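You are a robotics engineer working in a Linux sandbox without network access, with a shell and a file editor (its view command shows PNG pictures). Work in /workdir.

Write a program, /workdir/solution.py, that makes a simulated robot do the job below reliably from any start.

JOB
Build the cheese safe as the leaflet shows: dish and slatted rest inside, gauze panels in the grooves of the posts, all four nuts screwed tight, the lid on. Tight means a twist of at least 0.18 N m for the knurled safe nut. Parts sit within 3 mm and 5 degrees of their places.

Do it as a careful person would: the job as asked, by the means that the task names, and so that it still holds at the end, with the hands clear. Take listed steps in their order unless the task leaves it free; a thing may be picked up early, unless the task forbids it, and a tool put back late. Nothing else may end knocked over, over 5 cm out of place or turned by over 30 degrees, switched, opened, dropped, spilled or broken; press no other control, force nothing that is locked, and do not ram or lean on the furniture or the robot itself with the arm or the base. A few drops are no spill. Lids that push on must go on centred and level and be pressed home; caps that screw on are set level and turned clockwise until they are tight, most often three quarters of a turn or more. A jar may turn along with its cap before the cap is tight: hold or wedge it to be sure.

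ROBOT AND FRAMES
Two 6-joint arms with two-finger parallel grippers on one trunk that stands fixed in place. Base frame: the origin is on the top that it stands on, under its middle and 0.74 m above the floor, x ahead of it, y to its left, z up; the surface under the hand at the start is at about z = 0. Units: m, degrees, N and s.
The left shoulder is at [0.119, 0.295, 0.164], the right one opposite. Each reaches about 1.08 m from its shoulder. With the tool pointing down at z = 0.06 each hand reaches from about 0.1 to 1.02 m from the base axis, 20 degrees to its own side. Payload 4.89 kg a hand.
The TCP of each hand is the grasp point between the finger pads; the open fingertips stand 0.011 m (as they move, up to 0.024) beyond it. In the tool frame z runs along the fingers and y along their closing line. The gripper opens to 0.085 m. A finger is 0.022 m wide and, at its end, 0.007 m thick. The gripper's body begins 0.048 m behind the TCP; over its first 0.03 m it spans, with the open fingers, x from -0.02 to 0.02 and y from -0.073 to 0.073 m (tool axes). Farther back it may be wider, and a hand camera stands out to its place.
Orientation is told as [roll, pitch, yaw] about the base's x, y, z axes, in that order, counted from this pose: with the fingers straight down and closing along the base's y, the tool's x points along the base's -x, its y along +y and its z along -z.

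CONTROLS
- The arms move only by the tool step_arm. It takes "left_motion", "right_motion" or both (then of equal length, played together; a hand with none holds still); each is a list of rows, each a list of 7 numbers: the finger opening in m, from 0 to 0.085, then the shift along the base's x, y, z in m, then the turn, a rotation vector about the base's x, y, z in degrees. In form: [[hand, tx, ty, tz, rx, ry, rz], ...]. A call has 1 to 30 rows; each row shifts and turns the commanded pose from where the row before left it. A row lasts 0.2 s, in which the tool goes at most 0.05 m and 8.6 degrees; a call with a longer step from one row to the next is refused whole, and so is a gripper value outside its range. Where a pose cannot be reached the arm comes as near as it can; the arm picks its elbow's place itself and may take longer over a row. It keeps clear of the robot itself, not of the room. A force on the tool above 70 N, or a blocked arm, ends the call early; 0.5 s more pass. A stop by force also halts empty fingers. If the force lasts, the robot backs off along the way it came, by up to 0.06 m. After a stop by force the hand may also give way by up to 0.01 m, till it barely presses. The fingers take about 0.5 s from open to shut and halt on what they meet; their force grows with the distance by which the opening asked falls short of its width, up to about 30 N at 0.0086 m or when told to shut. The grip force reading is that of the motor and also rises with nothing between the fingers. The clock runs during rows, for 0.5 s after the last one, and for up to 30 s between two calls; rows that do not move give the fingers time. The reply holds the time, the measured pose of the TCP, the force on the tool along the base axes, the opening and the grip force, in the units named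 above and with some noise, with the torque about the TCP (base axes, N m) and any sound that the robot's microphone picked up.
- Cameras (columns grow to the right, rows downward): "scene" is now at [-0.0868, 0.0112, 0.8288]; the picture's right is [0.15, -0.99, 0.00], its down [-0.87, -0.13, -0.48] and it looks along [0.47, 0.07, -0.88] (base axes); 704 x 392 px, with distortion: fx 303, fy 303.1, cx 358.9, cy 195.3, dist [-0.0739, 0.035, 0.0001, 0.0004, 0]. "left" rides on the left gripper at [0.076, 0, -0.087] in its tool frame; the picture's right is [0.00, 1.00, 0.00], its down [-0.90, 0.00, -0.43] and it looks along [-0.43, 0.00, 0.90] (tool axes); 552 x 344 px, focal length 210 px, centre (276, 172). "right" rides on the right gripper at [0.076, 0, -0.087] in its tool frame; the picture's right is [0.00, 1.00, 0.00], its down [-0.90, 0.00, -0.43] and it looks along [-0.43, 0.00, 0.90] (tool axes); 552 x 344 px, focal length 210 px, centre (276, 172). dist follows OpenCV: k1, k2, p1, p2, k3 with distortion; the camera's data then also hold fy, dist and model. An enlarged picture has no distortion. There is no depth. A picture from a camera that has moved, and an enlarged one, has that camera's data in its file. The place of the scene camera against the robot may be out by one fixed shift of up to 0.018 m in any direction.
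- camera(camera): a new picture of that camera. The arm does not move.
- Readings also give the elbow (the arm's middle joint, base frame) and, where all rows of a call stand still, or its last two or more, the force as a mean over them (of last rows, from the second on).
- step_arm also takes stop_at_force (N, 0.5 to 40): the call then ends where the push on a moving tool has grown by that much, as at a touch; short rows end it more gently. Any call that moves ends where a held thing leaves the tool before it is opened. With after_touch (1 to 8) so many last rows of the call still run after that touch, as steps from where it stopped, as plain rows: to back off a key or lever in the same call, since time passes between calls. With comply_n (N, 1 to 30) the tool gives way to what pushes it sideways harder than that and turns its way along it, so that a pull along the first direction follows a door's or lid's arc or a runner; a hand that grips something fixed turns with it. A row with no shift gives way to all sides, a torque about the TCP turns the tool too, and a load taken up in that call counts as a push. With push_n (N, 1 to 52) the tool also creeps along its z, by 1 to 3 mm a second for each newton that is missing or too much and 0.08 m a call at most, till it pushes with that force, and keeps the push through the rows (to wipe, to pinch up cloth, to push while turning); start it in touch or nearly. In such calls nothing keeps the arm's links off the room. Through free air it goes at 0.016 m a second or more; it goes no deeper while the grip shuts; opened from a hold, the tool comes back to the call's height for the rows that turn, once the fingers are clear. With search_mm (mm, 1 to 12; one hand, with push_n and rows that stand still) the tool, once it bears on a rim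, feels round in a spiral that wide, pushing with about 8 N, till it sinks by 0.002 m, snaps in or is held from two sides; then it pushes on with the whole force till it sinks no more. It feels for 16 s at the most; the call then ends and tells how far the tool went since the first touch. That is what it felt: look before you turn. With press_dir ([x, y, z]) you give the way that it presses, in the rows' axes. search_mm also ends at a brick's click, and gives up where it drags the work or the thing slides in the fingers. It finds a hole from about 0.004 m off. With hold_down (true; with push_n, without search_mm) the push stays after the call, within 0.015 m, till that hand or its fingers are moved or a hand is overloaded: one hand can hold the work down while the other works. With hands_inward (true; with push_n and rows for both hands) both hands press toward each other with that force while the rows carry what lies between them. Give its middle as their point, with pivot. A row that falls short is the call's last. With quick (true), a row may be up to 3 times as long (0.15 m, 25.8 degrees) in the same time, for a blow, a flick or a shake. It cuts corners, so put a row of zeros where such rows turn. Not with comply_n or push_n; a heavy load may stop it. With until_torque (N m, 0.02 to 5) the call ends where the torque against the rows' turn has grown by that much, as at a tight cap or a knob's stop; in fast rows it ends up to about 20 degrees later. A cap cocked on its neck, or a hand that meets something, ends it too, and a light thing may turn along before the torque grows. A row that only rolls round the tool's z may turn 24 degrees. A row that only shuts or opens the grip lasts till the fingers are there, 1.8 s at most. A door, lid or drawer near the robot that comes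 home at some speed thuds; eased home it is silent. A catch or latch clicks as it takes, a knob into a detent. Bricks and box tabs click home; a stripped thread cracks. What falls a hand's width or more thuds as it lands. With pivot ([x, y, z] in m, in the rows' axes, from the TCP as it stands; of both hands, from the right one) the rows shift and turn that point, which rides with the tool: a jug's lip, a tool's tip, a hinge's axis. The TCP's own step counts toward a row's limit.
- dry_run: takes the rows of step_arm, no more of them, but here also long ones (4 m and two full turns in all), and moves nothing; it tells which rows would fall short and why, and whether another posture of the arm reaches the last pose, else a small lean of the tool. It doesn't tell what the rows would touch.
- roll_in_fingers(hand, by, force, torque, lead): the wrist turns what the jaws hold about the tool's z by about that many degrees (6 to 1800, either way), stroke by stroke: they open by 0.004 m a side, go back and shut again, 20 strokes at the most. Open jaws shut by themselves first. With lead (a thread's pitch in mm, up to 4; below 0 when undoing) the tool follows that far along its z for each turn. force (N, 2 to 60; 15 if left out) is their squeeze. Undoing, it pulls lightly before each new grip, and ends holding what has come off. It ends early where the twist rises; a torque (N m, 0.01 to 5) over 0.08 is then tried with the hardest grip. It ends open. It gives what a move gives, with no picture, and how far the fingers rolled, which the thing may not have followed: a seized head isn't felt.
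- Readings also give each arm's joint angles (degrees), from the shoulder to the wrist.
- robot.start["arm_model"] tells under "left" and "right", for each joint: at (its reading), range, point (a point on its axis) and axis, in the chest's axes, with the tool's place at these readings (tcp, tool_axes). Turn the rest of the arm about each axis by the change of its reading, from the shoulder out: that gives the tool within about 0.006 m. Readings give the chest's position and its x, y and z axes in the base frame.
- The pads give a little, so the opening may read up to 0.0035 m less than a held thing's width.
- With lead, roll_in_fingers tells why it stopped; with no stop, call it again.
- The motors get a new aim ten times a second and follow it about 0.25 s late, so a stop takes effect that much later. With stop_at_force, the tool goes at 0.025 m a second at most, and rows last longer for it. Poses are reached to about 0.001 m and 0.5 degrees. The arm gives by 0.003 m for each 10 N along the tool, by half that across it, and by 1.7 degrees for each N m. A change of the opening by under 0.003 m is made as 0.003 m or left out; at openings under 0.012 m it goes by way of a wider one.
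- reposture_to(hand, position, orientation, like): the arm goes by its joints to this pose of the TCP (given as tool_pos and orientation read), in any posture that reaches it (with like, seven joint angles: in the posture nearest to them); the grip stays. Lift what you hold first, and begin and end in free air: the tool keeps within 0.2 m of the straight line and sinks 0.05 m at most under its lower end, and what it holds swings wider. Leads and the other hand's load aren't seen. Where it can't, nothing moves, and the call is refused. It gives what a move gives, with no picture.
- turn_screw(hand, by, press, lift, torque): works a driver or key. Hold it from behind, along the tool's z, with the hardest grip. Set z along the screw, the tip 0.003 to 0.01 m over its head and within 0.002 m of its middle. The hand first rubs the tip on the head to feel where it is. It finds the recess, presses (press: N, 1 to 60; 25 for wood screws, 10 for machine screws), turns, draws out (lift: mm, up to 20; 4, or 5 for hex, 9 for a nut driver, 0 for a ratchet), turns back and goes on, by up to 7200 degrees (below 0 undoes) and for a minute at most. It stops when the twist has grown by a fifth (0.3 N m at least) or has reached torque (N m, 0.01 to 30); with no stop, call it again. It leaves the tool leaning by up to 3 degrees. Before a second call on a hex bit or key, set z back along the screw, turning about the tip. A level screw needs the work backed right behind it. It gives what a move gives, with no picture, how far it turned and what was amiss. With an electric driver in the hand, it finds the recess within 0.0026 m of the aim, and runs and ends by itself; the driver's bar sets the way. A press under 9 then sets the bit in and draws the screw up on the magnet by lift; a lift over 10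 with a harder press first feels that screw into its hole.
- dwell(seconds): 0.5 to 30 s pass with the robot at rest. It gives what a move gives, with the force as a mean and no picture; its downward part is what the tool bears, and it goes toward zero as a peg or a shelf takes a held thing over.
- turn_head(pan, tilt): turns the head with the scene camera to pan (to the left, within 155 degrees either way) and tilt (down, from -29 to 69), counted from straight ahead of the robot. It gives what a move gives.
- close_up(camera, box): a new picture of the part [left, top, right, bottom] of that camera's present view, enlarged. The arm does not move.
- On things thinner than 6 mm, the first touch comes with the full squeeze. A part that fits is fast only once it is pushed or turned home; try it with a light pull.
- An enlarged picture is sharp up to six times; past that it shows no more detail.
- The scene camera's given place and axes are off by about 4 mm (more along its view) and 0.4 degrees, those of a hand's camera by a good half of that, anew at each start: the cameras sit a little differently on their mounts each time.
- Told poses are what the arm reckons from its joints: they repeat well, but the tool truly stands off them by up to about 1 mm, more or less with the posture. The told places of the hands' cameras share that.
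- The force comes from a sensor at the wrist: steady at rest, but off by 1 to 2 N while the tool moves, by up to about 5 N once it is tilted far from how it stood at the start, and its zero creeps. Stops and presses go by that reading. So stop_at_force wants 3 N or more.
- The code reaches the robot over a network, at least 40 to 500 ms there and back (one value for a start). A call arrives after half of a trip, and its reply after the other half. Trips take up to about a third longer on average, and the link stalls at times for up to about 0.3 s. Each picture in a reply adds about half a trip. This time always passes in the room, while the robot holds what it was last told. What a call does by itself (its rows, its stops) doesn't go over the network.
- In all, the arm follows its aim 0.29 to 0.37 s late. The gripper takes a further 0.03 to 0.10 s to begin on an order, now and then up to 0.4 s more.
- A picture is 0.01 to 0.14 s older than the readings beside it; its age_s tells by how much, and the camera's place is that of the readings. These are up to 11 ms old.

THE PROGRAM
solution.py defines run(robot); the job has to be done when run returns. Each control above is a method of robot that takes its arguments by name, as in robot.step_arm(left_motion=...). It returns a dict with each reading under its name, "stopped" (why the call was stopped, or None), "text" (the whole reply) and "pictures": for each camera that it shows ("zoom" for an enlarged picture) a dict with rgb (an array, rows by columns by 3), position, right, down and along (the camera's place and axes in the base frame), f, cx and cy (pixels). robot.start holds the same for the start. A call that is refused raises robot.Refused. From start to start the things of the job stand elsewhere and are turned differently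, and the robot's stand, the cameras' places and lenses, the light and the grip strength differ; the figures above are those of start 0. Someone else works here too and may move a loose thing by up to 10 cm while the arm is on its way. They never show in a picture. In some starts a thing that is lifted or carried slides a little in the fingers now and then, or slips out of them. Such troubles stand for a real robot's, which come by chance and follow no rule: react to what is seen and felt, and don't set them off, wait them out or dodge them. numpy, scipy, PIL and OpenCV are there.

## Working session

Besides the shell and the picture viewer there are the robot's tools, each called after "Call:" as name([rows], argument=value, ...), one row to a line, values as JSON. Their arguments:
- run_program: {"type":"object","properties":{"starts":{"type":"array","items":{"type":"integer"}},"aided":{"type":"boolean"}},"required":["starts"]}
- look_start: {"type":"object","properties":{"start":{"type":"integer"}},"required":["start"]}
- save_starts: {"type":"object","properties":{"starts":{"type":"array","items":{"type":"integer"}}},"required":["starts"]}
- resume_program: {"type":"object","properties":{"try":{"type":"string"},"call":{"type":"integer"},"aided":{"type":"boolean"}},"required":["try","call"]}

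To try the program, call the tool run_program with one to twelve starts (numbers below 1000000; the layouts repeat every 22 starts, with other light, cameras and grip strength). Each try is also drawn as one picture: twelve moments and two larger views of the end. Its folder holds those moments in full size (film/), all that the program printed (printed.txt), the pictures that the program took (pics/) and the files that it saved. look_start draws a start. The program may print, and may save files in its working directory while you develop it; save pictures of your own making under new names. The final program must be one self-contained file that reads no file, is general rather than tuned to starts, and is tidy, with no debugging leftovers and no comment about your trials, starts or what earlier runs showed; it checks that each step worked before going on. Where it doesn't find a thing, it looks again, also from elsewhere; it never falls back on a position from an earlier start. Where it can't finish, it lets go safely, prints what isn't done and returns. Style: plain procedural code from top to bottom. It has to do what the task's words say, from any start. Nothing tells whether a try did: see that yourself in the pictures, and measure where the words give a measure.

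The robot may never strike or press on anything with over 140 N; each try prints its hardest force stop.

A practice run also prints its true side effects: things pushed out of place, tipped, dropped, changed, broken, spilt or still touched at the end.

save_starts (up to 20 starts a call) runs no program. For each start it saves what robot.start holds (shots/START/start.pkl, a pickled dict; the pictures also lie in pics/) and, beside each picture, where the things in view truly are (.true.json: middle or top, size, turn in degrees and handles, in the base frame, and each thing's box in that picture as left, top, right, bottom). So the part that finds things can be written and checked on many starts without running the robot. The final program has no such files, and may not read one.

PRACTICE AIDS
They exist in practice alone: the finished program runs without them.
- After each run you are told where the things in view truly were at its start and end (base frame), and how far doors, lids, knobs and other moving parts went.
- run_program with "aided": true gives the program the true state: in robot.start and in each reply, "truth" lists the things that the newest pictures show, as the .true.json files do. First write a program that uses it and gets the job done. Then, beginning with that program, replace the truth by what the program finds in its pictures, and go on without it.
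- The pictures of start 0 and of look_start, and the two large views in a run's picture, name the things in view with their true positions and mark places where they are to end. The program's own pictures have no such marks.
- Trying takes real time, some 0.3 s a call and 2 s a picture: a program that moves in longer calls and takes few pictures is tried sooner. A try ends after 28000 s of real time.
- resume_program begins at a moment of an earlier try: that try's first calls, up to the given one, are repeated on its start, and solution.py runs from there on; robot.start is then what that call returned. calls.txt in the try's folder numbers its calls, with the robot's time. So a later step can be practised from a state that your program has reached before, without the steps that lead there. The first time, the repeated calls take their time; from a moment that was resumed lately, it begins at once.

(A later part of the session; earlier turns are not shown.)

```bash
cd /workdir; cat src/a_head.py; cat src/e_find.py
```

```text
"""Builds the cheese safe: dish, rest, posts, panels, top frame, nuts and lid, in the leaflet's order.

Every part is found and measured with the hand cameras by fitting its known edges to the pictures.
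Poses are 4 x 4 matrices in the base frame; lengths are in metres and angles in degrees.
"""
import functools
import heapq
import itertools

import cv2
import numpy as np
from scipy.spatial.transform import Rotation

HANDS = ("left", "right")
OTHER = {"left": "right", "right": "left"}
SIDE = {"left": 1.0, "right": -1.0}
X, Y, Z = np.eye(3)
DOWN = np.diag([-1.0, 1.0, -1.0])
OPEN = 0.085
PATIENCE = 700.0  # seconds for one part

# The state of the job: the robot, its last readings, and the things as they were last seen.
now = {}
things = {}


class Trouble(Exception):
    """A step could not be done."""


class Missed(Trouble):
    """The fingers did not get a part."""


class Stuck(Trouble):
    """No hand can take a part as it lies."""


def in_time():
    return now["reply"]["clock"] < now["deadline"]


# ---------------------------------------------------------------- poses

def unit(v):
    v = np.asarray(v, float)
    return v / np.maximum(np.linalg.norm(v, axis=-1, keepdims=True), 1e-12)


def turn(vector):
    return Rotation.from_rotvec(np.asarray(vector, float), degrees=True).as_matrix()


def turn_vector(R):
    return Rotation.from_matrix(R).as_rotvec(degrees=True)


def pose(position=(0, 0, 0), R=None, yaw=0.0):
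    T = np.eye(4)
    T[:3, :3] = turn(yaw * Z) if R is None else R
    T[:3, 3] = position
    return T


def inverse(T):
    return pose(-T[:3, :3].T @ T[:3, 3], T[:3, :3].T)


def apply(T, points):
    return np.asarray(points, float) @ T[:3, :3].T + T[:3, 3]


def shifted(T, by):
    return pose(T[:3, 3] + by, T[:3, :3])


def raised(T, by):
    return shifted(T, by * Z)


def wrap(angle, period=360.0):
    return (angle + period / 2) % period - period / 2


def yaw_of(T):
    return np.degrees(np.arctan2(T[1, 0], T[0, 0]))


def tilt_of(T):
    return np.degrees(np.arccos(np.clip(T[2, 2], -1, 1)))


def swing(a, b):
    """The shortest turn that takes the direction a to b."""
    axis = np.cross(a, b)
    if np.linalg.norm(axis) < 1e-9:
        axis = np.cross(a, Y if abs(a[1]) < 0.9 else X)
    return turn(unit(axis) * np.degrees(np.arctan2(np.linalg.norm(np.cross(a, b)), np.dot(a, b))))


def pointing(yaw, lean=0.0):
    """Tool axes for fingers down; a positive lean moves the wrist away from the camera's side."""
    return turn(yaw * Z) @ turn(lean * Y) @ DOWN


def apart(A, B):
    """The distance and the angle between two poses."""
    return np.linalg.norm(A[:3, 3] - B[:3, 3]), np.linalg.norm(turn_vector(A[:3, :3] @ B[:3, :3].T))


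# ---------------------------------------------------------------- looking

TABLE = (0.0, 0.75, -0.6, 0.72)
GOOD = 0.36

# For each kind: the height that it usually stands at, how far it may then lean, and the turns that look different.
STANDS = {
    "safe": (0.0, 0.15, range(0, 180, 3)), "dish": (0.004, 10.0, [0]), "rest": (0.004, 4.0, range(0, 180, 4)),
    "post": (TRAY_TOP, 1.0, range(0, 360, 10)), "long": (TRAY_TOP, 1.0, range(0, 180, 3)),
    "short": (TRAY_TOP, 1.0, range(0, 180, 3)), "frame": (0.018, 0.5, range(0, 180, 3)),
    "lid": (TRAY_TOP, 1.0, range(0, 180, 3)), "nut": (0.004, 6.0, [0]), "rack": (0.0, 0.15, range(0, 360, 3)),
}


def angle_between(a, b):
    return np.degrees(np.arccos(np.clip(unit(a) @ unit(b), -1, 1)))


def view_is_free(hand, T, target, ignore):
    eye = (T @ CAMERA)[:3, 3]
    arms = [p for p in (posture(hand, T), posture(OTHER[hand], tool(OTHER[hand]))) if p]
    spheres = np.vstack([np.vstack(arm_spheres(p)) for p in arms] + [moved(tool(OTHER[hand]), hand_spheres(OPEN))])
    others = solids_of([name for name in things if name not in ignore])
    return sphere_gap(beads(target, eye, 0.01, 12)[:-3], spheres) > 0 and not hidden(eye, target[None], others)[0]


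def look_at(hand, target, distance, earlier=(), ignore=(), face=None):
    """Brings a hand's camera to where it sees the target: from another side than in the earlier pictures, and a face not edge-on."""
    roll, options = posture(hand, tool(hand))["roll"], []
    for farther, lean, yaw in itertools.product((0, 0.05), (10, -12, 34, 52), range(-180, 180, 20)):
        T = viewpoint(target, distance + farther, yaw, lean)
        p, ray = posture(hand, T), (T @ CAMERA)[:3, 3] - target
        if p and all(angle_between(ray, camera_of(pic)[:3, 3] - target) > 21 for pic in earlier):
            cost = abs(p["roll"] - roll) / 120 + abs(p["roll"]) / 300 + abs(lean - 10) / 40 + 30 * farther
            edge_on = 0.0 if face is None else max(0.35 - abs(unit(ray) @ face), 0)
            options.append((cost + 6 * edge_on + 5 * (not view_is_free(hand, T, target, ignore)), T))
    for _, T in sorted(options, key=lambda option: option[0]):
        way = clearance(hand, [T]) > 0.015 and route(hand, T)
        if way and is_taken(hand, way):
            return send(hand, way)
    return False


def fits(kind, T, pics, slack, ignore=(), **options):
    """The part's pose in the pictures and how sure that is, which is less where the colour is not the part's."""
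    T, share = fit(kind, T, pics, slack, ignore=ignore, **options)
    colour = max(colour_share(kind, T, pic, ignore) for pic in pics)
    log("   fit", kind, show(T), "share %.2f" % share, now.get("weak"), "colour %.2f" % colour, "zoom %.1f" % (pics[-1]["f"] / FOCAL))
    return T, share * min(0.6 + 0.7 * colour, 1.0)


def slack_of(kind, shift, lean):
    """How far the pose of a part that stands about upright may be off."""
    spin = 0.001 if kind in ROUND else min(np.degrees(shift / np.abs(SHAPES[kind]["points"][:, 0]).max()), 6)
    return shift, shift, min(shift, 0.0006 + 0.0006 * lean), lean, 0.1 if kind in PANELS else lean, spin


def measure(hand, name, shift):
    """Fits a thing in a close picture near its known pose. Returns the picture, or None when the thing is not there."""
    kind, T = things[name]["kind"], things[name]["pose"]
    pic = picture(hand, bounds(kind, T, 0.004 + 2 * shift))
    slack = slack_of(kind, shift, 0.7 if kind in ROUND else STANDS[kind][1]) if tilt_of(T) < 5 else (0.0012,) * 3 + (0.7,) * 3
    T, share = fits(kind, T, [pic], slack, [name], axes=T[:3, :3])
    if share < GOOD:
        return None
    things[name]["pose"] = T
    return pic


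def spot(hand, kind, pic, area):
    """Searches an area of a picture for an upright thing and checks the best matches in close pictures."""
    height, lean, yaws = STANDS[kind]
    slack = (0.003,) * 3 + slack_of(kind, 0.003, lean)[3:]
    matches = [fits(kind, T, [pic], slack) for T in search(kind, pic, area, pose(height * Z), yaws)]
    for T, share in sorted(matches, key=lambda match: -match[1]):
        if share > 0.7 * GOOD:
            close = picture(hand, bounds(kind, T, 0.012))
            T, share = fits(kind, T, [close], slack)
            if share > GOOD + 0.05:
                now["first seen"][kind] = close
                return note(kind, kind, T)


def area_round(place, radius):
    return (max(place[0] - radius, TABLE[0]), min(place[0] + radius, TABLE[1]),
            max(place[1] - radius, TABLE[2]), min(place[1] + radius, TABLE[3]))


def two_views(hand, name, kind, place, radius, distance, face=None):
    """Pictures a place from two sides."""
    corners, pics = place + (radius + 0.8 * size_of(kind)) * np.array(list(itertools.product((-1, 1), (-1, 1), (-0.3, 0.3)))), []
    for _ in range(2):
        if look_at(hand, place, distance, pics, [name], face):
            pics.append(picture(hand, corners))
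    return pics


def look_alikes(kind, T):
    """A pose of a part, and the other poses that are easily taken for it."""
    middle = pose(middle_of(kind, np.eye(4)))
    spins = {"post": [90 * Z, 180 * Z, 270 * Z], "short": [90 * Y], "dish": [180 * X]}.get(kind, [])
    poses = [T] + [T @ middle @ pose(R=turn(spin)) @ inverse(middle) for spin in spins]
    if kind == "nut":
        poses.append(T @ NUT_TURNED_OVER)
        poses += [pose(middle_of(kind, T), turn(yaw * Z) @ turn(90 * Y)) @ inverse(middle) for yaw in range(0, 360, 30)]
    return poses


def identify(name, kind, pics, starts):
    """The likeliest pose of a part near these first guesses, any way up, and how sure that is."""
    apart_from = [other for other in things if other not in (name, "cloth", "furniture") and not (things[other]["kind"] == kind == "nut")]
    options, others = [], solids_of(apart_from)
    for T in starts:
        if kind == "nut" and len(options) > 2 and max(option[1] for option in options) > 0.56:
            break
        for shift, lean in ((0.003, 7) if kind == "nut" else (0.002, 5), (0.002, 2)):
            T, share = fits(kind, T, pics, (shift,) * 3 + (lean,) * 3, [name])
        gap = solid_gap(moved(T, part_spheres(kind)), others)
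        share *= gap > -0.03
        log("option", show(T), "%.2f gap %.1f" % (share, gap * 1e3))
        options.append((share - 25 * np.clip(abs(gap), 0.0015, 0.005), share, T))
    _, share, T = max(options, key=lambda option: option[0])
    if kind in OVERTURNS and T[2, 2] < 0:
        T = T @ OVERTURNS[kind]
    if kind in ROUND:
        T[:3, :3] = turn(np.degrees(np.arctan2(T[1, 2], T[0, 2])) * Z) @ turn(tilt_of(T) * Y)
    if tilt_of(T) < (18 if kind in ROUND else 4):
        level = pose(middle_of(kind, T), yaw=yaw_of(T)) @ pose(-middle_of(kind, np.eye(4)))
        level, level_share = fits(kind, level, pics, (0.002,) * 3 + (0.01, 0.01, 1), [name])
        T, share = (level, level_share) if level_share > share - 0.04 else (T, share)
    log("inspected", name, len(pics), show(T), "%.2f" % share, "hunt", now["hunt"].round(2))
    built = [middle_of(kind, things["safe"]["pose"] @ there) for other, there in now["built"].values() if other == kind]
    return T, share * all(np.linalg.norm(middle_of(kind, T) - middle) > 0.015 for middle in built)


def confirm(hand, name):
    """Looks closely at a thing that is thought to lie at its noted place, and forgets it when it is not there."""
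    kind, T = things[name]["kind"], things[name]["pose"]
    for _ in range(2):
        place, share = middle_of(kind, T), 0.0
        pics = two_views(hand, name, kind, place, 0.02, 0.135 + 1.3 * size_of(kind), T[:3, 1] if kind in PANELS else None)
        keep_pics(name, pics, now.get("keep"), place, 0.02)  # dev
        if pics:
            noted = [T @ pose(R=turn(lean * X)) for lean in ((0, -7, 7) if kind in PANELS else (0,))]
            T, share = identify(name, kind, pics, noted + look_alikes(kind, hunt(kind, pics, place, 0.02, [name])[0]))
        if not 0.8 * GOOD < share < 0.55 or np.linalg.norm(middle_of(kind, T) - place) < 0.02:
            break
    if share < GOOD + 0.06:
        del things[name]
        return False
    for other in [n for n in things if things[n]["kind"] == kind and np.linalg.norm(middle_of(kind, things[n]["pose"]) - middle_of(kind, T)) < 0.015]:
        del things[other]
    note(name, kind, T)
    return True


def guesses(name, kind, pics, place):
    """Poses round a place at which these pictures may show a part, the likeliest first."""
    spots = [spot for pic in pics for spot in brass_spots(pic, area_round(place, 0.2))] if kind == "nut" else []
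    log("spots", np.round(spots, 3).tolist())
    twice = [(a + b) / 2 for a, b in itertools.combinations(spots, 2) if np.linalg.norm(a - b) < 0.02]
    once = [a for a in spots if all(np.linalg.norm(a - b) > 0.02 for b in twice)]
    keep_pics(name, pics, now.get("keep"), place, 0.13)  # dev
    hunted = [identify(name, kind, pics, look_alikes(kind, T)[:4]) for T in hunt(kind, pics, place, 0.13, [name])] if pics else []
    likely = [T for T, share in sorted(hunted, key=lambda match: -match[1])[:2] if share > 0.8 * GOOD]
    return [pose(spot * (1, 1, 0)) for spot in twice] + likely + [pose(spot * (1, 1, 0)) for spot in once[:2]]


def locate(name, kind, near):
    """Looks for a thing round a place, and then over the table in ever wider circles."""
    things.pop(name, None)
    near = np.array([near[0], near[1], 0.03])
    cells = [np.array([x, y, 0.03]) for x in (0.12, 0.32, 0.52) for y in np.arange(-0.48, 0.7, 0.2)]
    cells = [cell for cell in sorted(cells, key=lambda cell: np.linalg.norm(cell - near)) if np.linalg.norm(cell - near) < 0.5]
    for place in [near] + cells:
        if not in_time():
            break
        if now["working"] is None or SIDE[now["working"]] * place[1] < -0.12 and not any(now["held"].values()):
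            work_with("left" if place[1] > 0 else "right")
        for T in guesses(name, kind, two_views(now["working"], name, kind, place, 0.13, 0.33), place):
            note(name, kind, T)
            if confirm(now["working"], name):
                return
    raise Trouble("the %s was not found" % name)


def lookout(hand, target):
    """A high tool pose from which the camera sees the target, with the arm's first joint as it stands."""
    wrist = now["foot"][hand] + turn(posture(hand, tool(hand))["pan"] * Z) @ (0.38, -SIDE[hand] * OFFSET, 0.63)
    R = DOWN
    for _ in range(4):
        eye = wrist + R @ (CAMERA[:3, 3] + WRIST * Z)
        R = swing(DOWN @ CAMERA[:3, :3] @ unit([0, -0.25, 1]), unit(target - eye)) @ DOWN
    return pose(wrist + WRIST * R[:, 2], R)


def survey(hand, wanted, area):
    """Looks over an area from above, without swinging the shoulder across things that are not yet known."""
    middle = np.array([area[0] + area[1], area[2] + area[3], 0.06]) / 2
    for offset in ((0, 0, 0), (-0.12, 0, 0), (0.12, 0, 0), (0, 0.15, 0), (0, -0.15, 0)):
        send(hand, arc(hand, tool(hand), lookout(hand, middle + offset)) or [])
        pic = picture(hand)
        for name in wanted:
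            if name not in things:
                spot(hand, name, pic, area)
        if all(name in things for name in wanted):
            return pic
    raise Trouble("the %s was not found" % " and the ".join(name for name in wanted if name not in things))


def note_cloth(pic):
    """Notes a heap of blue cloth as a hill of cylinders, so that the arms keep off it."""
    cell = 0.004
    grid, uv, shown = ground_grid(pic, TABLE[:2] + (TABLE[2] - 0.15, 0.0), 0.02, cell)
    mask = np.uint8((sample(likeness(pic, "blue"), uv) > 0.15) & shown)
    count, labels, sizes, _ = cv2.connectedComponentsWithStats(cv2.morphologyEx(mask, cv2.MORPH_CLOSE, np.ones((5, 5))))
    heaps = [k for k in range(1, count) if sizes[k, 4] * cell ** 2 > 0.008]
    if not heaps:
        return
    rim = max(cv2.findContours(np.uint8(labels == max(heaps, key=lambda k: sizes[k, 4])), cv2.RETR_EXTERNAL, cv2.CHAIN_APPROX_NONE)[0], key=len)
    depth = cv2.distanceTransform(cv2.drawContours(0 * mask, [rim], 0, 1, -1), cv2.DIST_L2, 5) * cell
    solids = []
    for inset, height in ((0.004, 0.03), (0.025, 0.065), (0.045, 0.10), (0.06, 0.13)):
        left = depth - inset
        for _ in range(6 if inset < 0.01 else 2):
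            i, j = np.unravel_index(left.argmax(), left.shape)
            if left[i, j] > 0.004:
                solids.append(cylinder(*grid[i, j, :2], left[i, j], 0, height))
                left = cv2.circle(left, (int(j), int(i)), int(left[i, j] / cell), 0, -1)
    SHAPES["cloth"] = shape(solids)
    note("cloth", "cloth", np.eye(4))


def brass_spots(pic, area):
    """The middles of the nut-sized brass patches that a picture shows in the area, but for those of known things."""
    cell = 0.0015
    grid, uv, shown = ground_grid(pic, area, 0.013, cell)
    brass = np.float32((sample(likeness(pic, "brass") - likeness(pic, "wood"), uv) > 0.1) & shown)
    disc = cv2.getStructuringElement(cv2.MORPH_ELLIPSE, (17, 17))
    filled, spots = cv2.filter2D(brass, -1, disc / disc.sum()), []
    while filled.max() > 0.35 and len(spots) < 8:
        i, j = np.unravel_index(filled.argmax(), filled.shape)
        near = np.linalg.norm(grid - grid[i, j], axis=2) < 0.018
        spots.append(grid[near & (brass > 0)].mean(0))
        filled[np.linalg.norm(grid - spots[-1], axis=2) < 0.023] = 0
    known = solids_of([name for name in things if things[name]["kind"] in ("nut", "safe")])
    return [spot for spot in spots if not hidden(camera_of(pic)[:3, 3], spot[None], known)[0]]


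def calibrate(hand):
    """Finds how the camera sits on its hand, from views of the base with the hand rolled, and from a touch on it."""
    above, pics = things["safe"]["pose"][:3, 3] + 0.25 * Z, []
    pan = posture(hand, pose(above, DOWN))["pan"]
    for roll in (-120, 120, 0):
        T = pose(above, pointing(pan + roll))
        way = route(hand, T)
        if way:
            travel(hand, T, way)
            pic = picture(hand, bounds("safe", things["safe"]["pose"], 0.012))
            seen, share = fits("safe", things["safe"]["pose"], [pic], (0.004,) * 3 + (0.3, 0.3, 2.0), ["safe"])
            if share > GOOD:
                things["safe"]["pose"] = seen
                pics.append(pic)
    if len(pics) < 2:
        raise Trouble("the %s camera has no good view of the base" % hand)
    base, _ = fits("safe", things["safe"]["pose"], pics, (0.003, 0.003, 0.002, 0.1, 0.1, 1.0), ["safe"], calibrate=True)
    things["safe"]["pose"] = base
    touches = [base @ pose((0.042 * side, 0, BASE_TOP + tip_reach(0)), pointing(yaw)) for side in (1, -1) for yaw in (90, -90)]
    touch = max(touches, key=lambda T: min(clearance(hand, [raised(T, h) for h in (0.01, 0.08, 0.15)], 0.0), 0.012) - apart(T, tool(hand))[1] / 1e5)
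    set_grip(hand, 0.0)
    travel(hand, raised(touch, 0.018))
    if creep(hand, raised(touch, -0.015)):
        raise Trouble("the %s hand did not feel the base" % hand)
    error = tool(hand)[2, 3] - touch[2, 3]
    send(hand, line(tool(hand), raised(touch, 0.15), 0.03), still=0)
    if abs(error) > 0.014:
        raise Trouble("the %s hand felt the base at a wrong height" % hand)
    things["safe"]["pose"] = raised(base, error)
    now["mount"][hand] = inverse(CAMERA) @ pose(-error * Z) @ CAMERA @ now["mount"][hand]
    log("mount", hand, show(now["mount"][hand]), len(pics), "touch error %.1f" % (error * 1e3), show(things["safe"]["pose"]))
```

```bash
cd /workdir; sed -n 318,378p src/f_hand.py; cat build.sh; cat lg.sh; cat t50.py; cat fake.py | head -80
```

```text
def plan_lever(hand, name, part):
    """The best way to tip a panel that lies at this pose up against the other hand's fingertips, or None.

    It is the other tool's pose, this tool's poses from the first touch on, and the grasp, all in the part's axes.
    """
    kind, options = things[name]["kind"], []
    for inward, share, roll, (steep, marks) in itertools.product((Z, -Z, X, -X), (0, 0.4, -0.4), (1, -1), enumerate(LEVERS)):
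        hinge, length = hinge_of(kind, part, inward, share), 2 * abs(inward @ SHAPES[kind]["solids"][0, 3:6])
        way = [part @ lever_pose(hinge, length, roll, mark) for mark in marks]
        cost = max(awkwardness(hand, T) for T in way) + abs(share) + 6 * length * abs(inward[0]) + steep + whim()
        options += [(cost, len(options), hinge, length, roll, marks, way)] if cost < np.inf else []
    for cost, _, hinge, length, roll, marks, way in sorted(options):
        above = [backed_off(shifted(way[0], -0.005 * (part @ hinge)[:3, 0]), 0.04)]
        if clearance(hand, way[:1], SCOOP_OPENING, [name], alone=True) < -0.001 or clearance(hand, way[2:] + above, SCOOP_OPENING, [name], alone=True) < 0.003:
            continue
        tipped = placed(SHAPES[kind]["solids"], part @ hinge @ pose(-0.006 * X, turn(marks[-1, 1] * Y)) @ inverse(hinge))
        mine = [whole_arm(hand, T, SCOOP_OPENING) for T in above + way[1:]]
        for stop in fingertips_behind(OTHER[hand], name, part @ hinge):
            spheres = whole_arm(OTHER[hand], stop, 0.0)
            if solid_gap(spheres, tipped) > 0 and sphere_gap(spheres, mine[0]) > 0.024 and all(sphere_gap(spheres, arm) > 0.01 for arm in mine[:0:-1]):
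                stroke = [T for a, b in zip(marks, marks[1:]) for T in paced(lambda t: lever_pose(hinge, length, roll, a + t * (b - a)), 0.004, 4.0, False)]
                grasp = hinge @ pose((marks[-1, 2] + 0.001 - length - tip_reach(0.006), 0, 0.003), np.c_[roll * Y, roll * Z, X])
                log("lever plan", hand, name, "cost %.2f" % cost, marks[-1], "length", length, "stop", show(stop @ pose(R=DOWN)), "touch", show(way[0] @ pose(R=DOWN)))
                return inverse(part) @ stop, [inverse(part) @ way[0]] + stroke, grasp
    return None


def lever(hand, name):
    """Pushes a flat panel against the other hand's fingertips and tips it up until its edge slips between the fingers.

    Then it takes the panel and stands it up. Returns False where there is no way.
    """
    other, plan = OTHER[hand], plan_lever(hand, name, things[name]["pose"])
    if plan is None:
        return False
    stop, stroke, grasp = plan
    work_with(other)
    set_grip(other, 0.0)
    set_grip(hand, SCOOP_OPENING)
    sink_in = -0.002 * np.copysign(Y, things[name]["pose"][2, 1])
    reach_for(other, name, shifted(stop, sink_in))
    now["working"] = hand
    try:
        reach_for(hand, name, shifted(stroke[0], sink_in - 0.005 * grasp[:3, 2]))
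        part = things[name]["pose"]
        creep(hand, shifted(tool(hand), 0.02 * (part @ grasp)[:3, 2]), 0.002, 5.0)
        log("lever touch", show(inverse(part @ stroke[0]) @ tool(hand)), state(hand), "stop", state(other))
        part = shifted(part, (tool(hand) - part @ stroke[0])[:3, 3])
        send(hand, [part @ T for T in stroke[1:]], still=1, stop_at_force=30.0)
        log("levered", state(hand), "stop", state(other))
        take_tipped(hand, name, grasp)
    finally:
        send(other, line(tool(other), backed_off(tool(other), 0.04), 0.015))
        park(other)
    put_down(hand)
    return True


def plan_shove(hand, name):
    """The tool's pose behind an edge of a flat panel, and a push from there to where it can be tipped up. None when there is none.

#!/bin/bash
# usage: build.sh [experiment file]; with CP=path/to/cp.pkl the state is embedded as BLOB. Without arguments: final file.
cat src/[a-y]_*.py > core0.py
cat core0.py exp/devlog.py | sed 's/^LOG = open("log.txt", "w")/import sys; LOG = sys.stdout/' > core.py
if [ -n "$1" ]; then
  cat core0.py exp/devlog.py "$@" > solution.py
  if [ -n "$CP" ]; then python3 -c "
import sys,base64,zlib
print('BLOB = %r' % base64.b64encode(zlib.compress(open('$CP','rb').read())))" >> solution.py; fi
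else cat core0.py src/z_run.py | grep -v -E '^\s*(log|checkpoint)\(|# dev$' > solution.py; fi
python3 -m py_compile solution.py
#!/bin/bash
# lg.sh run start [from-pattern] : log without the fit lines
grep -v '   fit ' runs/$1_start$2/log.txt | sed -E -e 's/stopped in row/row/; s/the force on the tool changed by as much as was asked; *(the *)?[a-z]*/touch/; s/ w 0\.0([0-9]{3}) g [0-9]+/ w\1/' ${NT:+-e 's/tool \[[^]]*\] //'} | awk -v p="$3" 'p==""||f||$0~p{f=1;print}' | grep -v -E '^  +[A-Za-z^~]|^Trace|^$' | cut -c1-${W:-200}
from fake import *
import glob
for seed in (0,1,2):
    G=load('runs/040_start266/cp_50.pkl')
    now,things=G['now'],G['things']
    type(now['robot']).camera=lambda s,**k:{}
    G['start']=lambda r: G['RNG'].__setitem__(0,np.random.default_rng(seed))
    def fa(name):
        T=things[name]['pose']; kind=things[name]['kind']; things[name].pop('from',None)
        if 20<G['tilt_of'](T)<160:
            m=G['middle_of'](kind,T); R=G['swing'](T[:3,1],np.copysign(G['Z'],T[2,1]))
            things[name]['pose']=G['pose']((m[0],m[1],0.003),R)@G['shifted'](T,-m)
    G['find_again']=fa
    G['run'](None)
"""kinematic fake robot for code-path tests: exec's solution.py with vision stubbed"""
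import sys, pickle, re, numpy as np, time
from scipy.spatial.transform import Rotation
def load(cp):
    G={'__name__':'sol'}; src=open('/workdir/solution.py').read().replace('LOG = open("log.txt", "w")','import sys; LOG = sys.stdout')
    exec(compile(src,'solution.py','exec'),G)
    d=pickle.load(open(cp,'rb')); now=G['now']; things=G['things']
    things.update(d['things']); now.update(d['now']); now['reply']=dict(d['reply'])
    now.setdefault('missed',0); now['tried']=[]; now.setdefault('set aside',[]); now.setdefault('chance',np.random.default_rng(0)); now.setdefault('leeway',0.)
    if d['cloth']: G['SHAPES']['cloth']=d['cloth']
    G['SHAPES']['safe']=G['merged']([('base',np.eye(4)),*now['built'].values()])
    class R:
        n=0
        class Refused(Exception): pass
        def dry_run(s,**k): return {'text':'ok'}
        def step_arm(s,**k):
            r=dict(now['reply']); r['stopped']=None
            for h in ('left','right'):
                rows=k.get(h+'_motion')
                if rows is None: continue
                assert 0<len(rows)<=30,len(rows)
                p=np.array(r[h+'_tool_pos'],float); Q=Rotation.from_euler('xyz',r[h+'_orientation'],degrees=True)
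                for row in rows:
                    assert np.linalg.norm(row[1:4])<=0.0501 and (np.linalg.norm(row[4:])<=8.61 or 'until_torque' in k or len(rows)==15),row
                    p=p+row[1:4]; Q=Rotation.from_rotvec(row[4:],degrees=True)*Q
                w=rows[-1][0]
                if w==0:
                    near=min((t for t in things.values() if t['kind'] in G['GRIPS']),key=lambda t:np.linalg.norm(G['middle_of'](t['kind'],t['pose'])-p)-0.8*G['size_of'](t['kind']))
                    w=G['GRIPS'][near['kind']][2] if not now['held'][h] else now['held'][h]['width']
                r[h+'_tool_pos']=p.tolist(); r[h+'_orientation']=Q.as_euler('xyz',degrees=True).tolist(); r[h+'_grip_width']=w
                r['clock']+=0.2*len(rows)+0.7
            return r
    now['robot']=R()
    G['measure']=lambda *a,**k: True
    G['confirm']=lambda hand,name: True
    G['checkpoint']=lambda *a,**k: None
    G['_locate']=lambda *a: None
    return G
```

```bash
cd /workdir; for s in 278 279 280 281 282 283 284 285 286 287 288 289; do echo "=== $s"; grep -E "lever plan|lever touch|levered|closed|RESULT|STATE|stop set|LEEWAY" runs/041_start$s/log.txt | cut -c1-230 | grep -v chunk | head -0; done; grep -E "lever plan|lever touch|levered|closed|RESULT|chunk|STATE|stop" runs/041_start280/log.txt | cut -c1-260 | head -70
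```

```text
=== 278
=== 279
=== 280
=== 281
=== 282
=== 283
=== 284
=== 285
=== 286
=== 287
=== 288
=== 289
  44.6 STOP stopped in row 23 (right hand): the force on the tool changed by as much as was asked; the tool [175.1 50.1 44.5 | 0.1 -0.1 54.5] F [0.2, 0.1, 0.6] T [-0.01, 0.04, 0.0] w 0.0000 g 23 
 113.8 STOP stopped in row 22 (left hand): the force on the tool changed by as much as was asked; the  tool [410.3 41.7 44.9 | -0.1 0.1 0.3] F [0.1, -0.2, 1.3] T [0.02, 0.02, 0.01] w 0.0000 g 25 
 127.9 closed tool [354.9 265.8 123.5 | 0.4 0.5 -90.2] F [0.0, -0.5, 1.0] T [0.03, 0.01, 0.02] w 0.0061 g 30
 145.1 STATE short 2 [0.195 0.015 0.003] [233.1 54.4 3.1 | 89.7 0.3 -44.0] TRUE [([0.195, 0.015, 0.003], -44.0, 90)]
 145.1 lever plan left short 2 cost 1.53 [6.3e+01 6.9e+01 1.2e-02] length 0.109 stop [145.5 -36.6 28.2 | 0.4 -29.7 45.8] touch [229.7 50.8 31.1 | -22.3 0.3 -44.0]
 169.1 STOP stopped in row 14 (right hand): the force on the tool changed by as much as was asked; the tool [145.0 -37.6 26.1 | -0.1 -30.4 46.4] F [-1.2, 2.3, 0.8] T [-0.28, -0.14, -0.14] w 0.0000 g 24 
 180.1 STOP stopped in row 14 (left hand): the force on the tool changed by as much as was asked; the  tool [233.2 54.4 29.4 | -21.8 -0.2 -44.0] F [1.6, -0.4, 0.9] T [0.06, 0.23, -0.05] w 0.0300 g 0 
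 184.3 STOP stopped in row 11 (left hand): the force on the tool changed by as much as was asked; the  tool [220.9 42.6 29.9 | -21.5 -0.2 -43.9] F [1.6, -0.7, 0.3] T [0.1, 0.24, -0.05] w 0.0300 g 0 
 184.3 lever touch [0.7 -10.8 4.4 | -0.5 -0.1 -0.1] tool [220.9 42.6 29.9 | -21.5 -0.2 -43.9] F [1.6, -0.7, 0.3] T [0.1, 0.24, -0.05] w 0.0300 g 0 stop tool [144.4 -38.5 28.0 | -0.1 -30.4 46.4] F [-1.4, 2.2, 1.9] T [-0.3, -0.12, -0.16] w 0.0000 g 22
 186.2 chunk 0 lag [-0.2 1.1 -1.5 | -0.1 -0.0 -0.2] tool [221.9 43.4 50.1 | -33.1 -0.1 -43.9] F [5.8, 2.9, 0.1] T [0.13, 0.23, -0.12] w 0.0308 g 2 | stop F [-5.3, -1.8, 3.7] None 
 186.2 STATE short 2 [0.195 0.015 0.002] [233.1 54.1 1.9 | 90.0 -0.2 -44.1] TRUE [([0.186, 0.005, 0.012], -44.0, 80)]
 188.2 chunk 6 lag [-0.7 0.7 -2.6 | -0.3 -0.2 0.1] tool [222.0 42.9 73.7 | -48.5 -0.4 -44.0] F [6.7, 4.6, 2.2] T [0.16, 0.33, -0.31] w 0.0308 g 1 | stop F [-5.4, -1.8, 3.8] None 
 188.2 STATE short 2 [0.195 0.015 0.002] [233.1 54.1 1.9 | 90.0 -0.2 -44.1] TRUE [([0.183, 0.002, 0.024], -44.0, 66)]
 190.3 chunk 12 lag [-0.6 0.2 -4.0 | -0.5 -0.1 0.0] tool [216.2 37.1 94.9 | -63.2 -0.2 -44.0] F [10.4, 6.6, 4.1] T [0.22, 0.21, -0.44] w 0.0308 g 1 | stop F [-10.5, -7.6, 9.0] None 
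 190.3 STATE short 2 [0.195 0.015 0.002] [233.1 54.1 1.9 | 90.0 -0.2 -44.1] TRUE [([0.178, -0.003, 0.036], -44.0, 51)]
 192.3 chunk 18 lag [-0.1 -0.1 -0.6 | 0.1 -0.1 0.0] tool [201.2 22.4 109.3 | -69.1 -0.2 -44.0] F [4.5, -1.1, 0.5] T [0.14, 0.23, -0.48] w 0.0308 g 0 | stop F [-1.3, 2.2, 0.7] None 
 192.3 STATE short 2 [0.195 0.015 0.002] [233.1 54.1 1.9 | 90.0 -0.2 -44.1] TRUE [([0.174, -0.006, 0.05], -44.0, 27)]
 194.4 chunk 24 lag [0.2 -0.1 -0.6 | 0.2 -0.1 0.0] tool [188.6 9.9 109.7 | -69.2 -0.2 -44.0] F [4.3, -1.1, 0.6] T [0.14, 0.22, -0.47] w 0.0300 g 0 | stop F [-1.2, 2.1, 0.7] None 
 194.4 STATE short 2 [0.195 0.015 0.002] [233.1 54.1 1.9 | 90.0 -0.2 -44.1] TRUE [([0.169, -0.011, 0.053], -44.0, 16)]
 196.5 chunk 30 lag [-0.2 0.1 -0.4 | 0.1 0.1 0.2] tool [181.4 1.9 114.4 | -45.1 -0.2 -44.3] F [3.6, -0.2, -0.3] T [0.0, 0.44, -0.22] w 0.0300 g 0 | stop F [-1.4, 1.9, 0.6] None 
 196.5 STATE short 2 [0.195 0.015 0.002] [233.1 54.1 1.9 | 90.0 -0.2 -44.1] TRUE [([0.169, -0.012, 0.053], -44.0, 16)]
 198.6 chunk 36 lag [0.3 -0.5 -0.0 | 0.1 0.1 0.1] tool [172.5 -6.7 114.5 | -21.1 -0.1 -44.2] F [1.9, -0.5, 0.1] T [0.08, 0.28, -0.06] w 0.0300 g 0 | stop F [-1.2, 2.1, 0.5] None 
 198.6 STATE short 2 [0.195 0.015 0.002] [233.1 54.1 1.9 | 90.0 -0.2 -44.1] TRUE [([0.169, -0.012, 0.053], -44.0, 15)]
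 198.6 levered tool [172.5 -6.7 114.5 | -21.1 -0.1 -44.2] F [1.9, -0.5, 0.1] T [0.08, 0.28, -0.06] w 0.0300 g 0 stop tool [144.6 -38.5 27.5 | -0.2 -30.4 46.4] F [-1.2, 2.1, 0.5] T [-0.28, -0.13, -0.13] w 0.0000 g 24
 198.6 STATE short 2 [0.195 0.015 0.002] [233.1 54.1 1.9 | 90.0 -0.2 -44.1] TRUE [([0.169, -0.012, 0.053], -44.0, 15)]
 199.9 closed tool [173.8 -5.3 114.5 | -20.4 -0.1 -44.2] F [4.4, 2.0, -0.2] T [0.38, 0.0, -0.05] w 0.0080 g 32
 205.1 RESULT TROUBLE mode 0 the fingers did not get hold of the short 2
 222.4 STATE short 2 [0.202 0.022 0.003] [163.7 -16.8 2.3 | 89.1 0.2 135.8] TRUE [([0.202, 0.022, 0.003], -44.0, 90)]
 222.4 RESULT tilt 89 mode 0
 222.4 lever plan left short 2 cost 2.42 [7.1e+01 7.7e+01 1.2e-02] length 0.109 stop [244.6 -40.4 26.0 | -0.7 -44.2 -178.7] touch [150.6 40.8 30.6 | 22.2 0.9 -134.2]
 249.2 STOP stopped in row 14 (right hand): the force on the tool changed by as much as was asked; the tool [245.6 -40.2 24.8 | -0.3 -44.7 -178.7] F [1.5, -0.9, 0.9] T [0.07, 0.2, -0.07] w 0.0000 g 24 
 262.2 STOP stopped in row 14 (left hand): the force on the tool changed by as much as was asked; the  tool [147.6 45.2 29.5 | 22.3 0.1 -134.0] F [-0.1, 0.4, 0.7] T [-0.08, 0.06, -0.03] w 0.0300 g 0 
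 266.3 STOP stopped in row 11 (left hand): the force on the tool changed by as much as was asked; the  tool [159.4 33.6 29.9 | 22.1 0.2 -134.0] F [0.0, 0.1, 0.5] T [-0.03, 0.05, -0.03] w 0.0300 g 0 
 266.3 lever touch [0.3 9.8 4.4 | -0.0 0.0 0.0] tool [159.4 33.6 29.9 | 22.1 0.2 -134.0] F [0.0, 0.1, 0.5] T [-0.03, 0.05, -0.03] w 0.0300 g 0 stop tool [247.0 -40.8 27.8 | -0.3 -44.7 -178.7] F [2.0, -1.4, 1.6] T [0.04, 0.21, -0.05] w 0.0000 g 24
 268.2 chunk 0 lag [0.1 -0.7 -1.0 | 0.2 0.2 -0.1] tool [159.0 34.1 50.0 | 33.1 0.2 -133.8] F [-2.5, 3.7, 1.3] T [0.13, 0.16, 0.0] w 0.0304 g 2 | stop F [4.6, -3.9, 5.2] None 
 268.2 STATE short 2 [0.202 0.022 0.002] [164.4 -17.0 2.3 | 89.9 0.1 136.0] TRUE [([0.211, 0.014, 0.012], -43.0, 90)]
 270.2 chunk 6 lag [-0.3 -1.0 -2.3 | 0.2 0.2 0.0] tool [160.0 32.5 73.0 | 43.1 0.3 -133.9] F [-3.2, 3.8, 2.8] T [0.17, 0.26, 0.0] w 0.0304 g 2 | stop F [6.0, -5.8, 3.9] None 
 270.2 STATE short 2 [0.202 0.022 0.002] [164.4 -17.0 2.3 | 89.9 0.1 136.0] TRUE [([0.214, 0.011, 0.024], -43.0, 90)]
 272.3 chunk 12 lag [0.1 -0.5 -3.7 | 0.5 0.1 -0.3] tool [166.4 26.8 93.8 | 50.7 -0.0 -133.7] F [-5.8, 6.4, 7.2] T [0.24, 0.31, -0.03] w 0.0304 g 1 | stop F [7.2, -6.8, 1.2] None 
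 272.3 STATE short 2 [0.202 0.022 0.002] [164.4 -17.0 2.3 | 89.9 0.1 136.0] TRUE [([0.218, 0.007, 0.034], -43.0, 90)]
 274.5 chunk 18 lag [-0.2 0.4 -0.4 | -0.1 -0.2 -0.1] tool [178.3 14.8 107.8 | 58.2 0.0 -134.1] F [-0.1, 0.4, 1.4] T [0.08, 0.19, -0.08] w 0.0300 g 0 | stop F [1.8, -0.9, -0.5] None 
 274.5 STATE short 2 [0.202 0.022 0.002] [164.4 -17.0 2.3 | 89.9 0.1 136.0] TRUE [([0.224, 0.001, 0.045], -44.0, 90)]
 276.6 chunk 24 lag [-0.0 0.3 -0.7 | -0.1 -0.1 0.0] tool [192.4 1.4 119.8 | 58.2 0.1 -134.1] F [0.1, 0.0, 1.2] T [0.09, 0.19, -0.07] w 0.0300 g 0 | stop F [1.6, -1.0, -0.8] None 
 276.6 STATE short 2 [0.202 0.022 0.002] [164.4 -17.0 2.3 | 89.9 0.1 136.0] TRUE [([0.231, -0.004, 0.052], -45.0, 90)]
 278.6 chunk 30 lag [-0.5 0.3 -0.8 | -0.1 -0.2 -0.1] tool [204.3 -10.8 117.7 | 58.2 0.0 -134.1] F [0.3, -0.1, 1.9] T [0.15, 0.25, -0.08] w 0.0300 g 0 | stop F [1.6, -1.0, -1.1] None 
 278.6 STATE short 2 [0.202 0.022 0.002] [164.4 -17.0 2.3 | 89.9 0.1 136.0] TRUE [([0.236, -0.009, 0.054], -45.0, 90)]
 280.8 chunk 36 lag [-0.4 -0.1 -0.8 | -0.0 -0.0 -0.0] tool [211.9 -18.0 120.3 | 35.6 0.1 -134.0] F [0.3, 0.1, 1.0] T [0.03, 0.17, -0.06] w 0.0300 g 0 | stop F [1.6, -0.6, -1.1] None 
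 280.8 STATE short 2 [0.202 0.022 0.002] [164.4 -17.0 2.3 | 89.9 0.1 136.0] TRUE [([0.236, -0.009, 0.054], -45.0, 90)]
 282.8 chunk 42 lag [-0.4 -0.7 -0.6 | -0.0 -0.1 -0.0] tool [219.5 -25.3 118.6 | 13.1 0.0 -134.0] F [0.1, 0.2, 0.3] T [-0.03, 0.06, -0.01] w 0.0300 g 0 | stop F [1.6, -0.9, -1.0] None 
 282.8 STATE short 2 [0.202 0.022 0.002] [164.4 -17.0 2.3 | 89.9 0.1 136.0] TRUE [([0.236, -0.009, 0.054], -45.0, 90)]
 282.8 levered tool [219.5 -25.3 118.6 | 13.1 0.0 -134.0] F [0.1, 0.2, 0.3] T [-0.03, 0.06, -0.01] w 0.0300 g 0 stop tool [247.0 -40.5 27.2 | -0.3 -44.7 -178.7] F [1.6, -0.9, -1.0] T [0.09, 0.28, -0.08] w 0.0000 g 24
 282.8 STATE short 2 [0.202 0.022 0.002] [164.4 -17.0 2.3 | 89.9 0.1 136.0] TRUE [([0.236, -0.009, 0.054], -45.0, 90)]
 284.4 closed tool [218.7 -24.5 118.8 | 12.4 0.0 -134.0] F [-2.4, 2.5, 1.6] T [0.23, 0.26, -0.02] w 0.0076 g 32
 311.4 STOP stopped in row 11 (left hand): the force on the tool changed by as much as was asked; the  tool [195.8 85.7 125.8 | -0.7 0.0 -45.2] F [0.0, -0.2, 1.3] T [0.06, 0.1, 0.03] w 0.0061 g 31 
 314.6 RESULT levered mode 1
 321.3 STATE short 2 [0.178 0.101 0.055] [139.6 139.2 54.4 | -52.1 -89.8 -172.6] TRUE [([0.178, 0.101, 0.054], 45.0, 90)]
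 321.3 RESULT tilt 90 mode 1
 339.1 closed tool [220.0 59.0 70.2 | 0.1 38.2 -45.7] F [0.7, 0.2, 1.1] T [-0.07, -0.08, 0.1] w 0.0061 g 30
 362.1 STATE short 2 [0.237 0.018 0.003] [238.4 -36.2 3.2 | 89.7 -0.2 -178.2] TRUE [([0.237, 0.018, 0.003], 2.0, 90)]
 362.1 RESULT no plan mode 2
 362.1 lever plan left short 2 cost 2.30 [6.3e+01 6.9e+01 1.2e-02] length 0.109 stop [164.3 12.2 28.1 | 0.4 -30.0 46.6] touch [286.2 19.7 31.2 | 22.2 -0.3 91.8]
 416.8 STOP stopped in row 14 (left hand): the force on the tool changed by as much as was asked; the  tool [291.1 19.1 29.5 | 22.0 -0.5 91.9] F [1.6, -0.4, 1.3] T [-0.01, 0.24, 0.03] w 0.0304 g 0 
 420.9 STOP stopped in row 11 (left hand): the force on the tool changed by as much as was asked; the  tool [276.2 18.0 30.6 | 22.0 -0.5 91.9] F [2.9, 0.0, 0.0] T [0.02, 0.25, 0.03] w 0.0304 g 0 
 420.9 lever touch [1.1 9.1 3.4 | 0.0 -0.3 -0.3] tool [276.2 18.0 30.6 | 22.0 -0.5 91.9] F [2.9, 0.0, 0.0] T [0.02, 0.25, 0.03] w 0.0304 g 0 stop tool [162.4 12.0 26.4 | 0.6 -30.0 46.9] F [-2.2, 1.8, 0.8] T [-0.23, -0.12, -0.11] w 0.0000 g 24
 431.6 levered tool [208.5 15.4 116.2 | 20.9 0.1 91.6] F [2.6, -0.3, 3.4] T [0.03, 0.24, 0.02] w 0.0336 g 0 stop tool [162.5 12.0 26.4 | 0.5 -30.0 47.0] F [-2.3, 2.3, 0.7] T [-0.28, -0.17, -0.14] w 0.0000 g 24
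 431.6 STATE short 2 [0.236 0.018 0.002] [238.1 -36.6 2.3 | 89.9 -0.0 -178.2] TRUE [([0.191, 0.016, 0.054], 0.0, 90)]
 433.1 closed tool [209.0 15.4 116.6 | 20.8 0.1 91.6] F [2.6, 0.9, 3.9] T [0.08, 0.29, 0.0] w 0.0239 g 21
 440.7 RESULT TROUBLE mode 0 the fingers did not get hold of the short 2
 480.3 STATE short 2 [0.244 0.017 0.002] [245.0 -37.1 2.4 | 89.9 0.1 -178.6] TRUE [([0.244, 0.017, 0.003], 1.0, 90)]
 480.3 RESULT tilt 90 mode 0
```

```bash
cd /workdir; W=210 ./lg.sh 041 287 | grep -v chunk | awk '$1>255 && $1<400' | cut -c1-210 | head -60; grep -n "no clear way\|not where it was" runs/041_start*/log.txt | cut -c1-170; ls runs/041_start287/
```

```text
 260.6 plan long 1 cost 2.26 [15.9 -0.0 113.4 | 0.0 -52.0 180.0]
 260.6 plan long 1 cost 2.33 [13.0 -0.0 116.4 | 0.0 -40.0 180.0]
 260.6 plan long 1 cost 2.33 [18.3 -0.0 109.5 | 0.0 -65.0 180.0]
 260.6 plan long 1 cost 2.43 [9.0 -0.0 117.9 | 0.0 -28.0 180.0]
 260.6 plan long 1 cost 2.44 [18.3 -0.0 109.5 | 0.0 -65.0 180.0]
 260.6 plan long 1 cost 2.64 [17.9 -0.0 115.0 | 0.0 -52.0 180.0]
 260.6 plan long 1 cost 2.70 [14.6 -0.0 118.4 | 0.0 -40.0 180.0]
 260.6 plan long 1 cost 2.73 [20.5 -0.0 110.6 | 0.0 -65.0 180.0]
 260.6 plan long 1 cost 2.74 [20.5 -0.0 110.6 | 0.0 -65.0 180.0]
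 260.6 plan long 1 cost 2.79 [10.2 -0.0 120.1 | 0.0 -28.0 180.0]
 260.6 plan long 1 cost 3.01 [19.8 -0.0 116.5 | 0.0 -52.0 180.0]
 260.6 plan long 1 cost 3.02 [22.8 -0.0 111.6 | 0.0 -65.0 180.0]
 260.6 plan long 1 cost 3.08 [16.2 -0.0 120.3 | 0.0 -40.0 180.0]
 260.6 plan long 1 cost 3.15 [22.8 -0.0 111.6 | 0.0 -65.0 180.0]
 260.6 plan long 1 cost 3.16 [11.3 -0.0 122.3 | 0.0 -28.0 180.0]
 260.6 plan long 1 cost 4.13 [15.9 0.0 113.4 | 0.0 52.0 0.0]
 260.6 plan long 1 cost 4.21 [18.3 0.0 109.5 | 0.0 65.0 0.0]
 260.6 plan long 1 cost 4.23 [13.0 0.0 116.4 | 0.0 40.0 0.0]
 260.6 plan long 1 cost 4.26 [9.0 0.0 117.9 | 0.0 28.0 0.0]
 260.6 plan long 1 cost 4.27 [18.3 0.0 109.5 | 0.0 65.0 0.0]
 260.6 plan long 1 cost 4.30 [-37.0 0.0 116.4 | 0.0 -40.0 180.0]
 260.6 plan long 1 cost 4.39 [63.0 -0.0 116.4 | 0.0 -40.0 180.0]
 260.6 plan long 1 cost 4.43 [59.0 -0.0 117.9 | 0.0 -28.0 180.0]
 260.6 plan long 1 cost 4.50 [17.9 0.0 115.0 | 0.0 52.0 0.0]
 260.6 plan long 1 cost 4.56 [20.5 0.0 110.6 | 0.0 65.0 0.0]
 260.6 plan long 1 cost 4.61 [14.6 0.0 118.4 | 0.0 40.0 0.0]
 260.6 plan long 1 cost 4.62 [20.5 0.0 110.6 | 0.0 65.0 0.0]
 260.6 plan long 1 cost 4.62 [10.2 0.0 120.1 | 0.0 28.0 0.0]
 260.6 plan long 1 cost 4.67 [-35.4 0.0 118.4 | 0.0 -40.0 180.0]
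 260.6 plan long 1 cost 4.71 [65.9 -0.0 113.4 | 0.0 -52.0 180.0]
 260.6 plan long 1 cost 4.81 [60.2 -0.0 120.1 | 0.0 -28.0 180.0]
 260.6 plan long 1 cost 4.83 [64.6 -0.0 118.4 | 0.0 -40.0 180.0]
 260.6 plan long 1 cost 4.83 [22.8 0.0 111.6 | 0.0 65.0 0.0]
 260.6 plan long 1 cost 4.88 [19.8 0.0 116.5 | 0.0 52.0 0.0]
 260.6 plan long 1 cost 4.98 [16.2 0.0 120.3 | 0.0 40.0 0.0]
 260.6 plan long 1 cost 4.99 [11.3 0.0 122.3 | 0.0 28.0 0.0]
 260.6 plan long 1 cost 5.02 [22.8 0.0 111.6 | 0.0 65.0 0.0]
 260.6 plan long 1 cost 5.05 [-33.8 0.0 120.3 | 0.0 -40.0 180.0]
 260.6 plan long 1 cost 5.19 [61.3 -0.0 122.3 | 0.0 -28.0 180.0]
 260.6 plan long 1 cost 5.20 [67.9 -0.0 115.0 | 0.0 -52.0 180.0]
 260.6 plan long 1 cost 5.26 [66.2 -0.0 120.3 | 0.0 -40.0 180.0]
 260.6 plan long 1 cost 5.55 [85.0 -0.0 113.9 | 0.0 -28.0 180.0]
 260.6 plan long 1 cost 5.88 [86.2 -0.0 116.1 | 0.0 -28.0 180.0]
 260.6 plan long 1 cost 5.97 [-63.0 0.0 112.4 | 0.0 -40.0 180.0]
 260.6 plan long 1 cost 5.97 [91.9 -0.0 67.4 | 0.0 -52.0 180.0]
 260.6 plan long 1 cost 6.07 [91.9 -0.0 67.4 | 0.0 -52.0 180.0]
 260.6 plan long 1 cost 6.10 [65.9 0.0 113.4 | 0.0 52.0 0.0]
 260.6 plan long 1 cost 6.12 [-37.0 0.0 116.4 | 0.0 40.0 0.0]
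 260.6 plan long 1 cost 6.17 [-34.1 0.0 113.4 | 0.0 52.0 0.0]
 260.6 plan long 1 cost 6.21 [63.0 0.0 116.4 | 0.0 40.0 0.0]
 260.6 plan long 1 cost 6.24 [87.3 -0.0 118.3 | 0.0 -28.0 180.0]
 260.6 plan long 1 cost 6.24 [-61.4 0.0 114.4 | 0.0 -40.0 180.0]
 260.6 plan long 1 cost 6.34 [59.0 0.0 117.9 | 0.0 28.0 0.0]
 260.6 plan long 1 cost 6.35 [93.9 -0.0 69.0 | 0.0 -52.0 180.0]
 260.6 plan long 1 cost 6.40 [89.0 -0.0 70.4 | 0.0 -40.0 180.0]
 260.6 plan long 1 cost 6.45 [85.0 -0.0 71.9 | 0.0 -28.0 180.0]
 260.6 plan long 1 cost 6.47 [67.9 0.0 115.0 | 0.0 52.0 0.0]
 260.6 plan long 1 cost 6.48 [93.9 -0.0 69.0 | 0.0 -52.0 180.0]
 260.6 plan long 1 cost 6.50 [-35.4 0.0 118.4 | 0.0 40.0 0.0]
 260.6 plan long 1 cost 6.55 [-32.1 0.0 115.0 | 0.0 52.0 0.0]
runs/041_start281/log.txt:156: 336.9 RESULT TROUBLE mode 1 the right arm has no clear way
runs/041_start285/log.txt:69: 199.3 RESULT TROUBLE mode 0 the long 1 is not where it was
runs/041_start285/log.txt:173: 364.7 RESULT TROUBLE mode 2 the left arm has no clear way
runs/041_start287/log.txt:247: 360.8 RESULT TROUBLE mode 2 the right arm has no clear way
runs/041_start287/log.txt:270: 393.4 RESULT TROUBLE mode 0 the long 1 is not where it was
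runs/041_start289/log.txt:221: 373.5 RESULT TROUBLE mode 1 the left arm has no clear way
calls.txt
cp_143.pkl
cp_152.pkl
cp_50.pkl
cp_67.pkl
film
film.png
k_001_long1.pkl
k_002_long1.pkl
k_003_long1.pkl
k_004_long1.pkl
k_005_long1.pkl
k_006_long1.pkl
k_007_long1.pkl
log.txt
pics
printed.txt
solution.py
```

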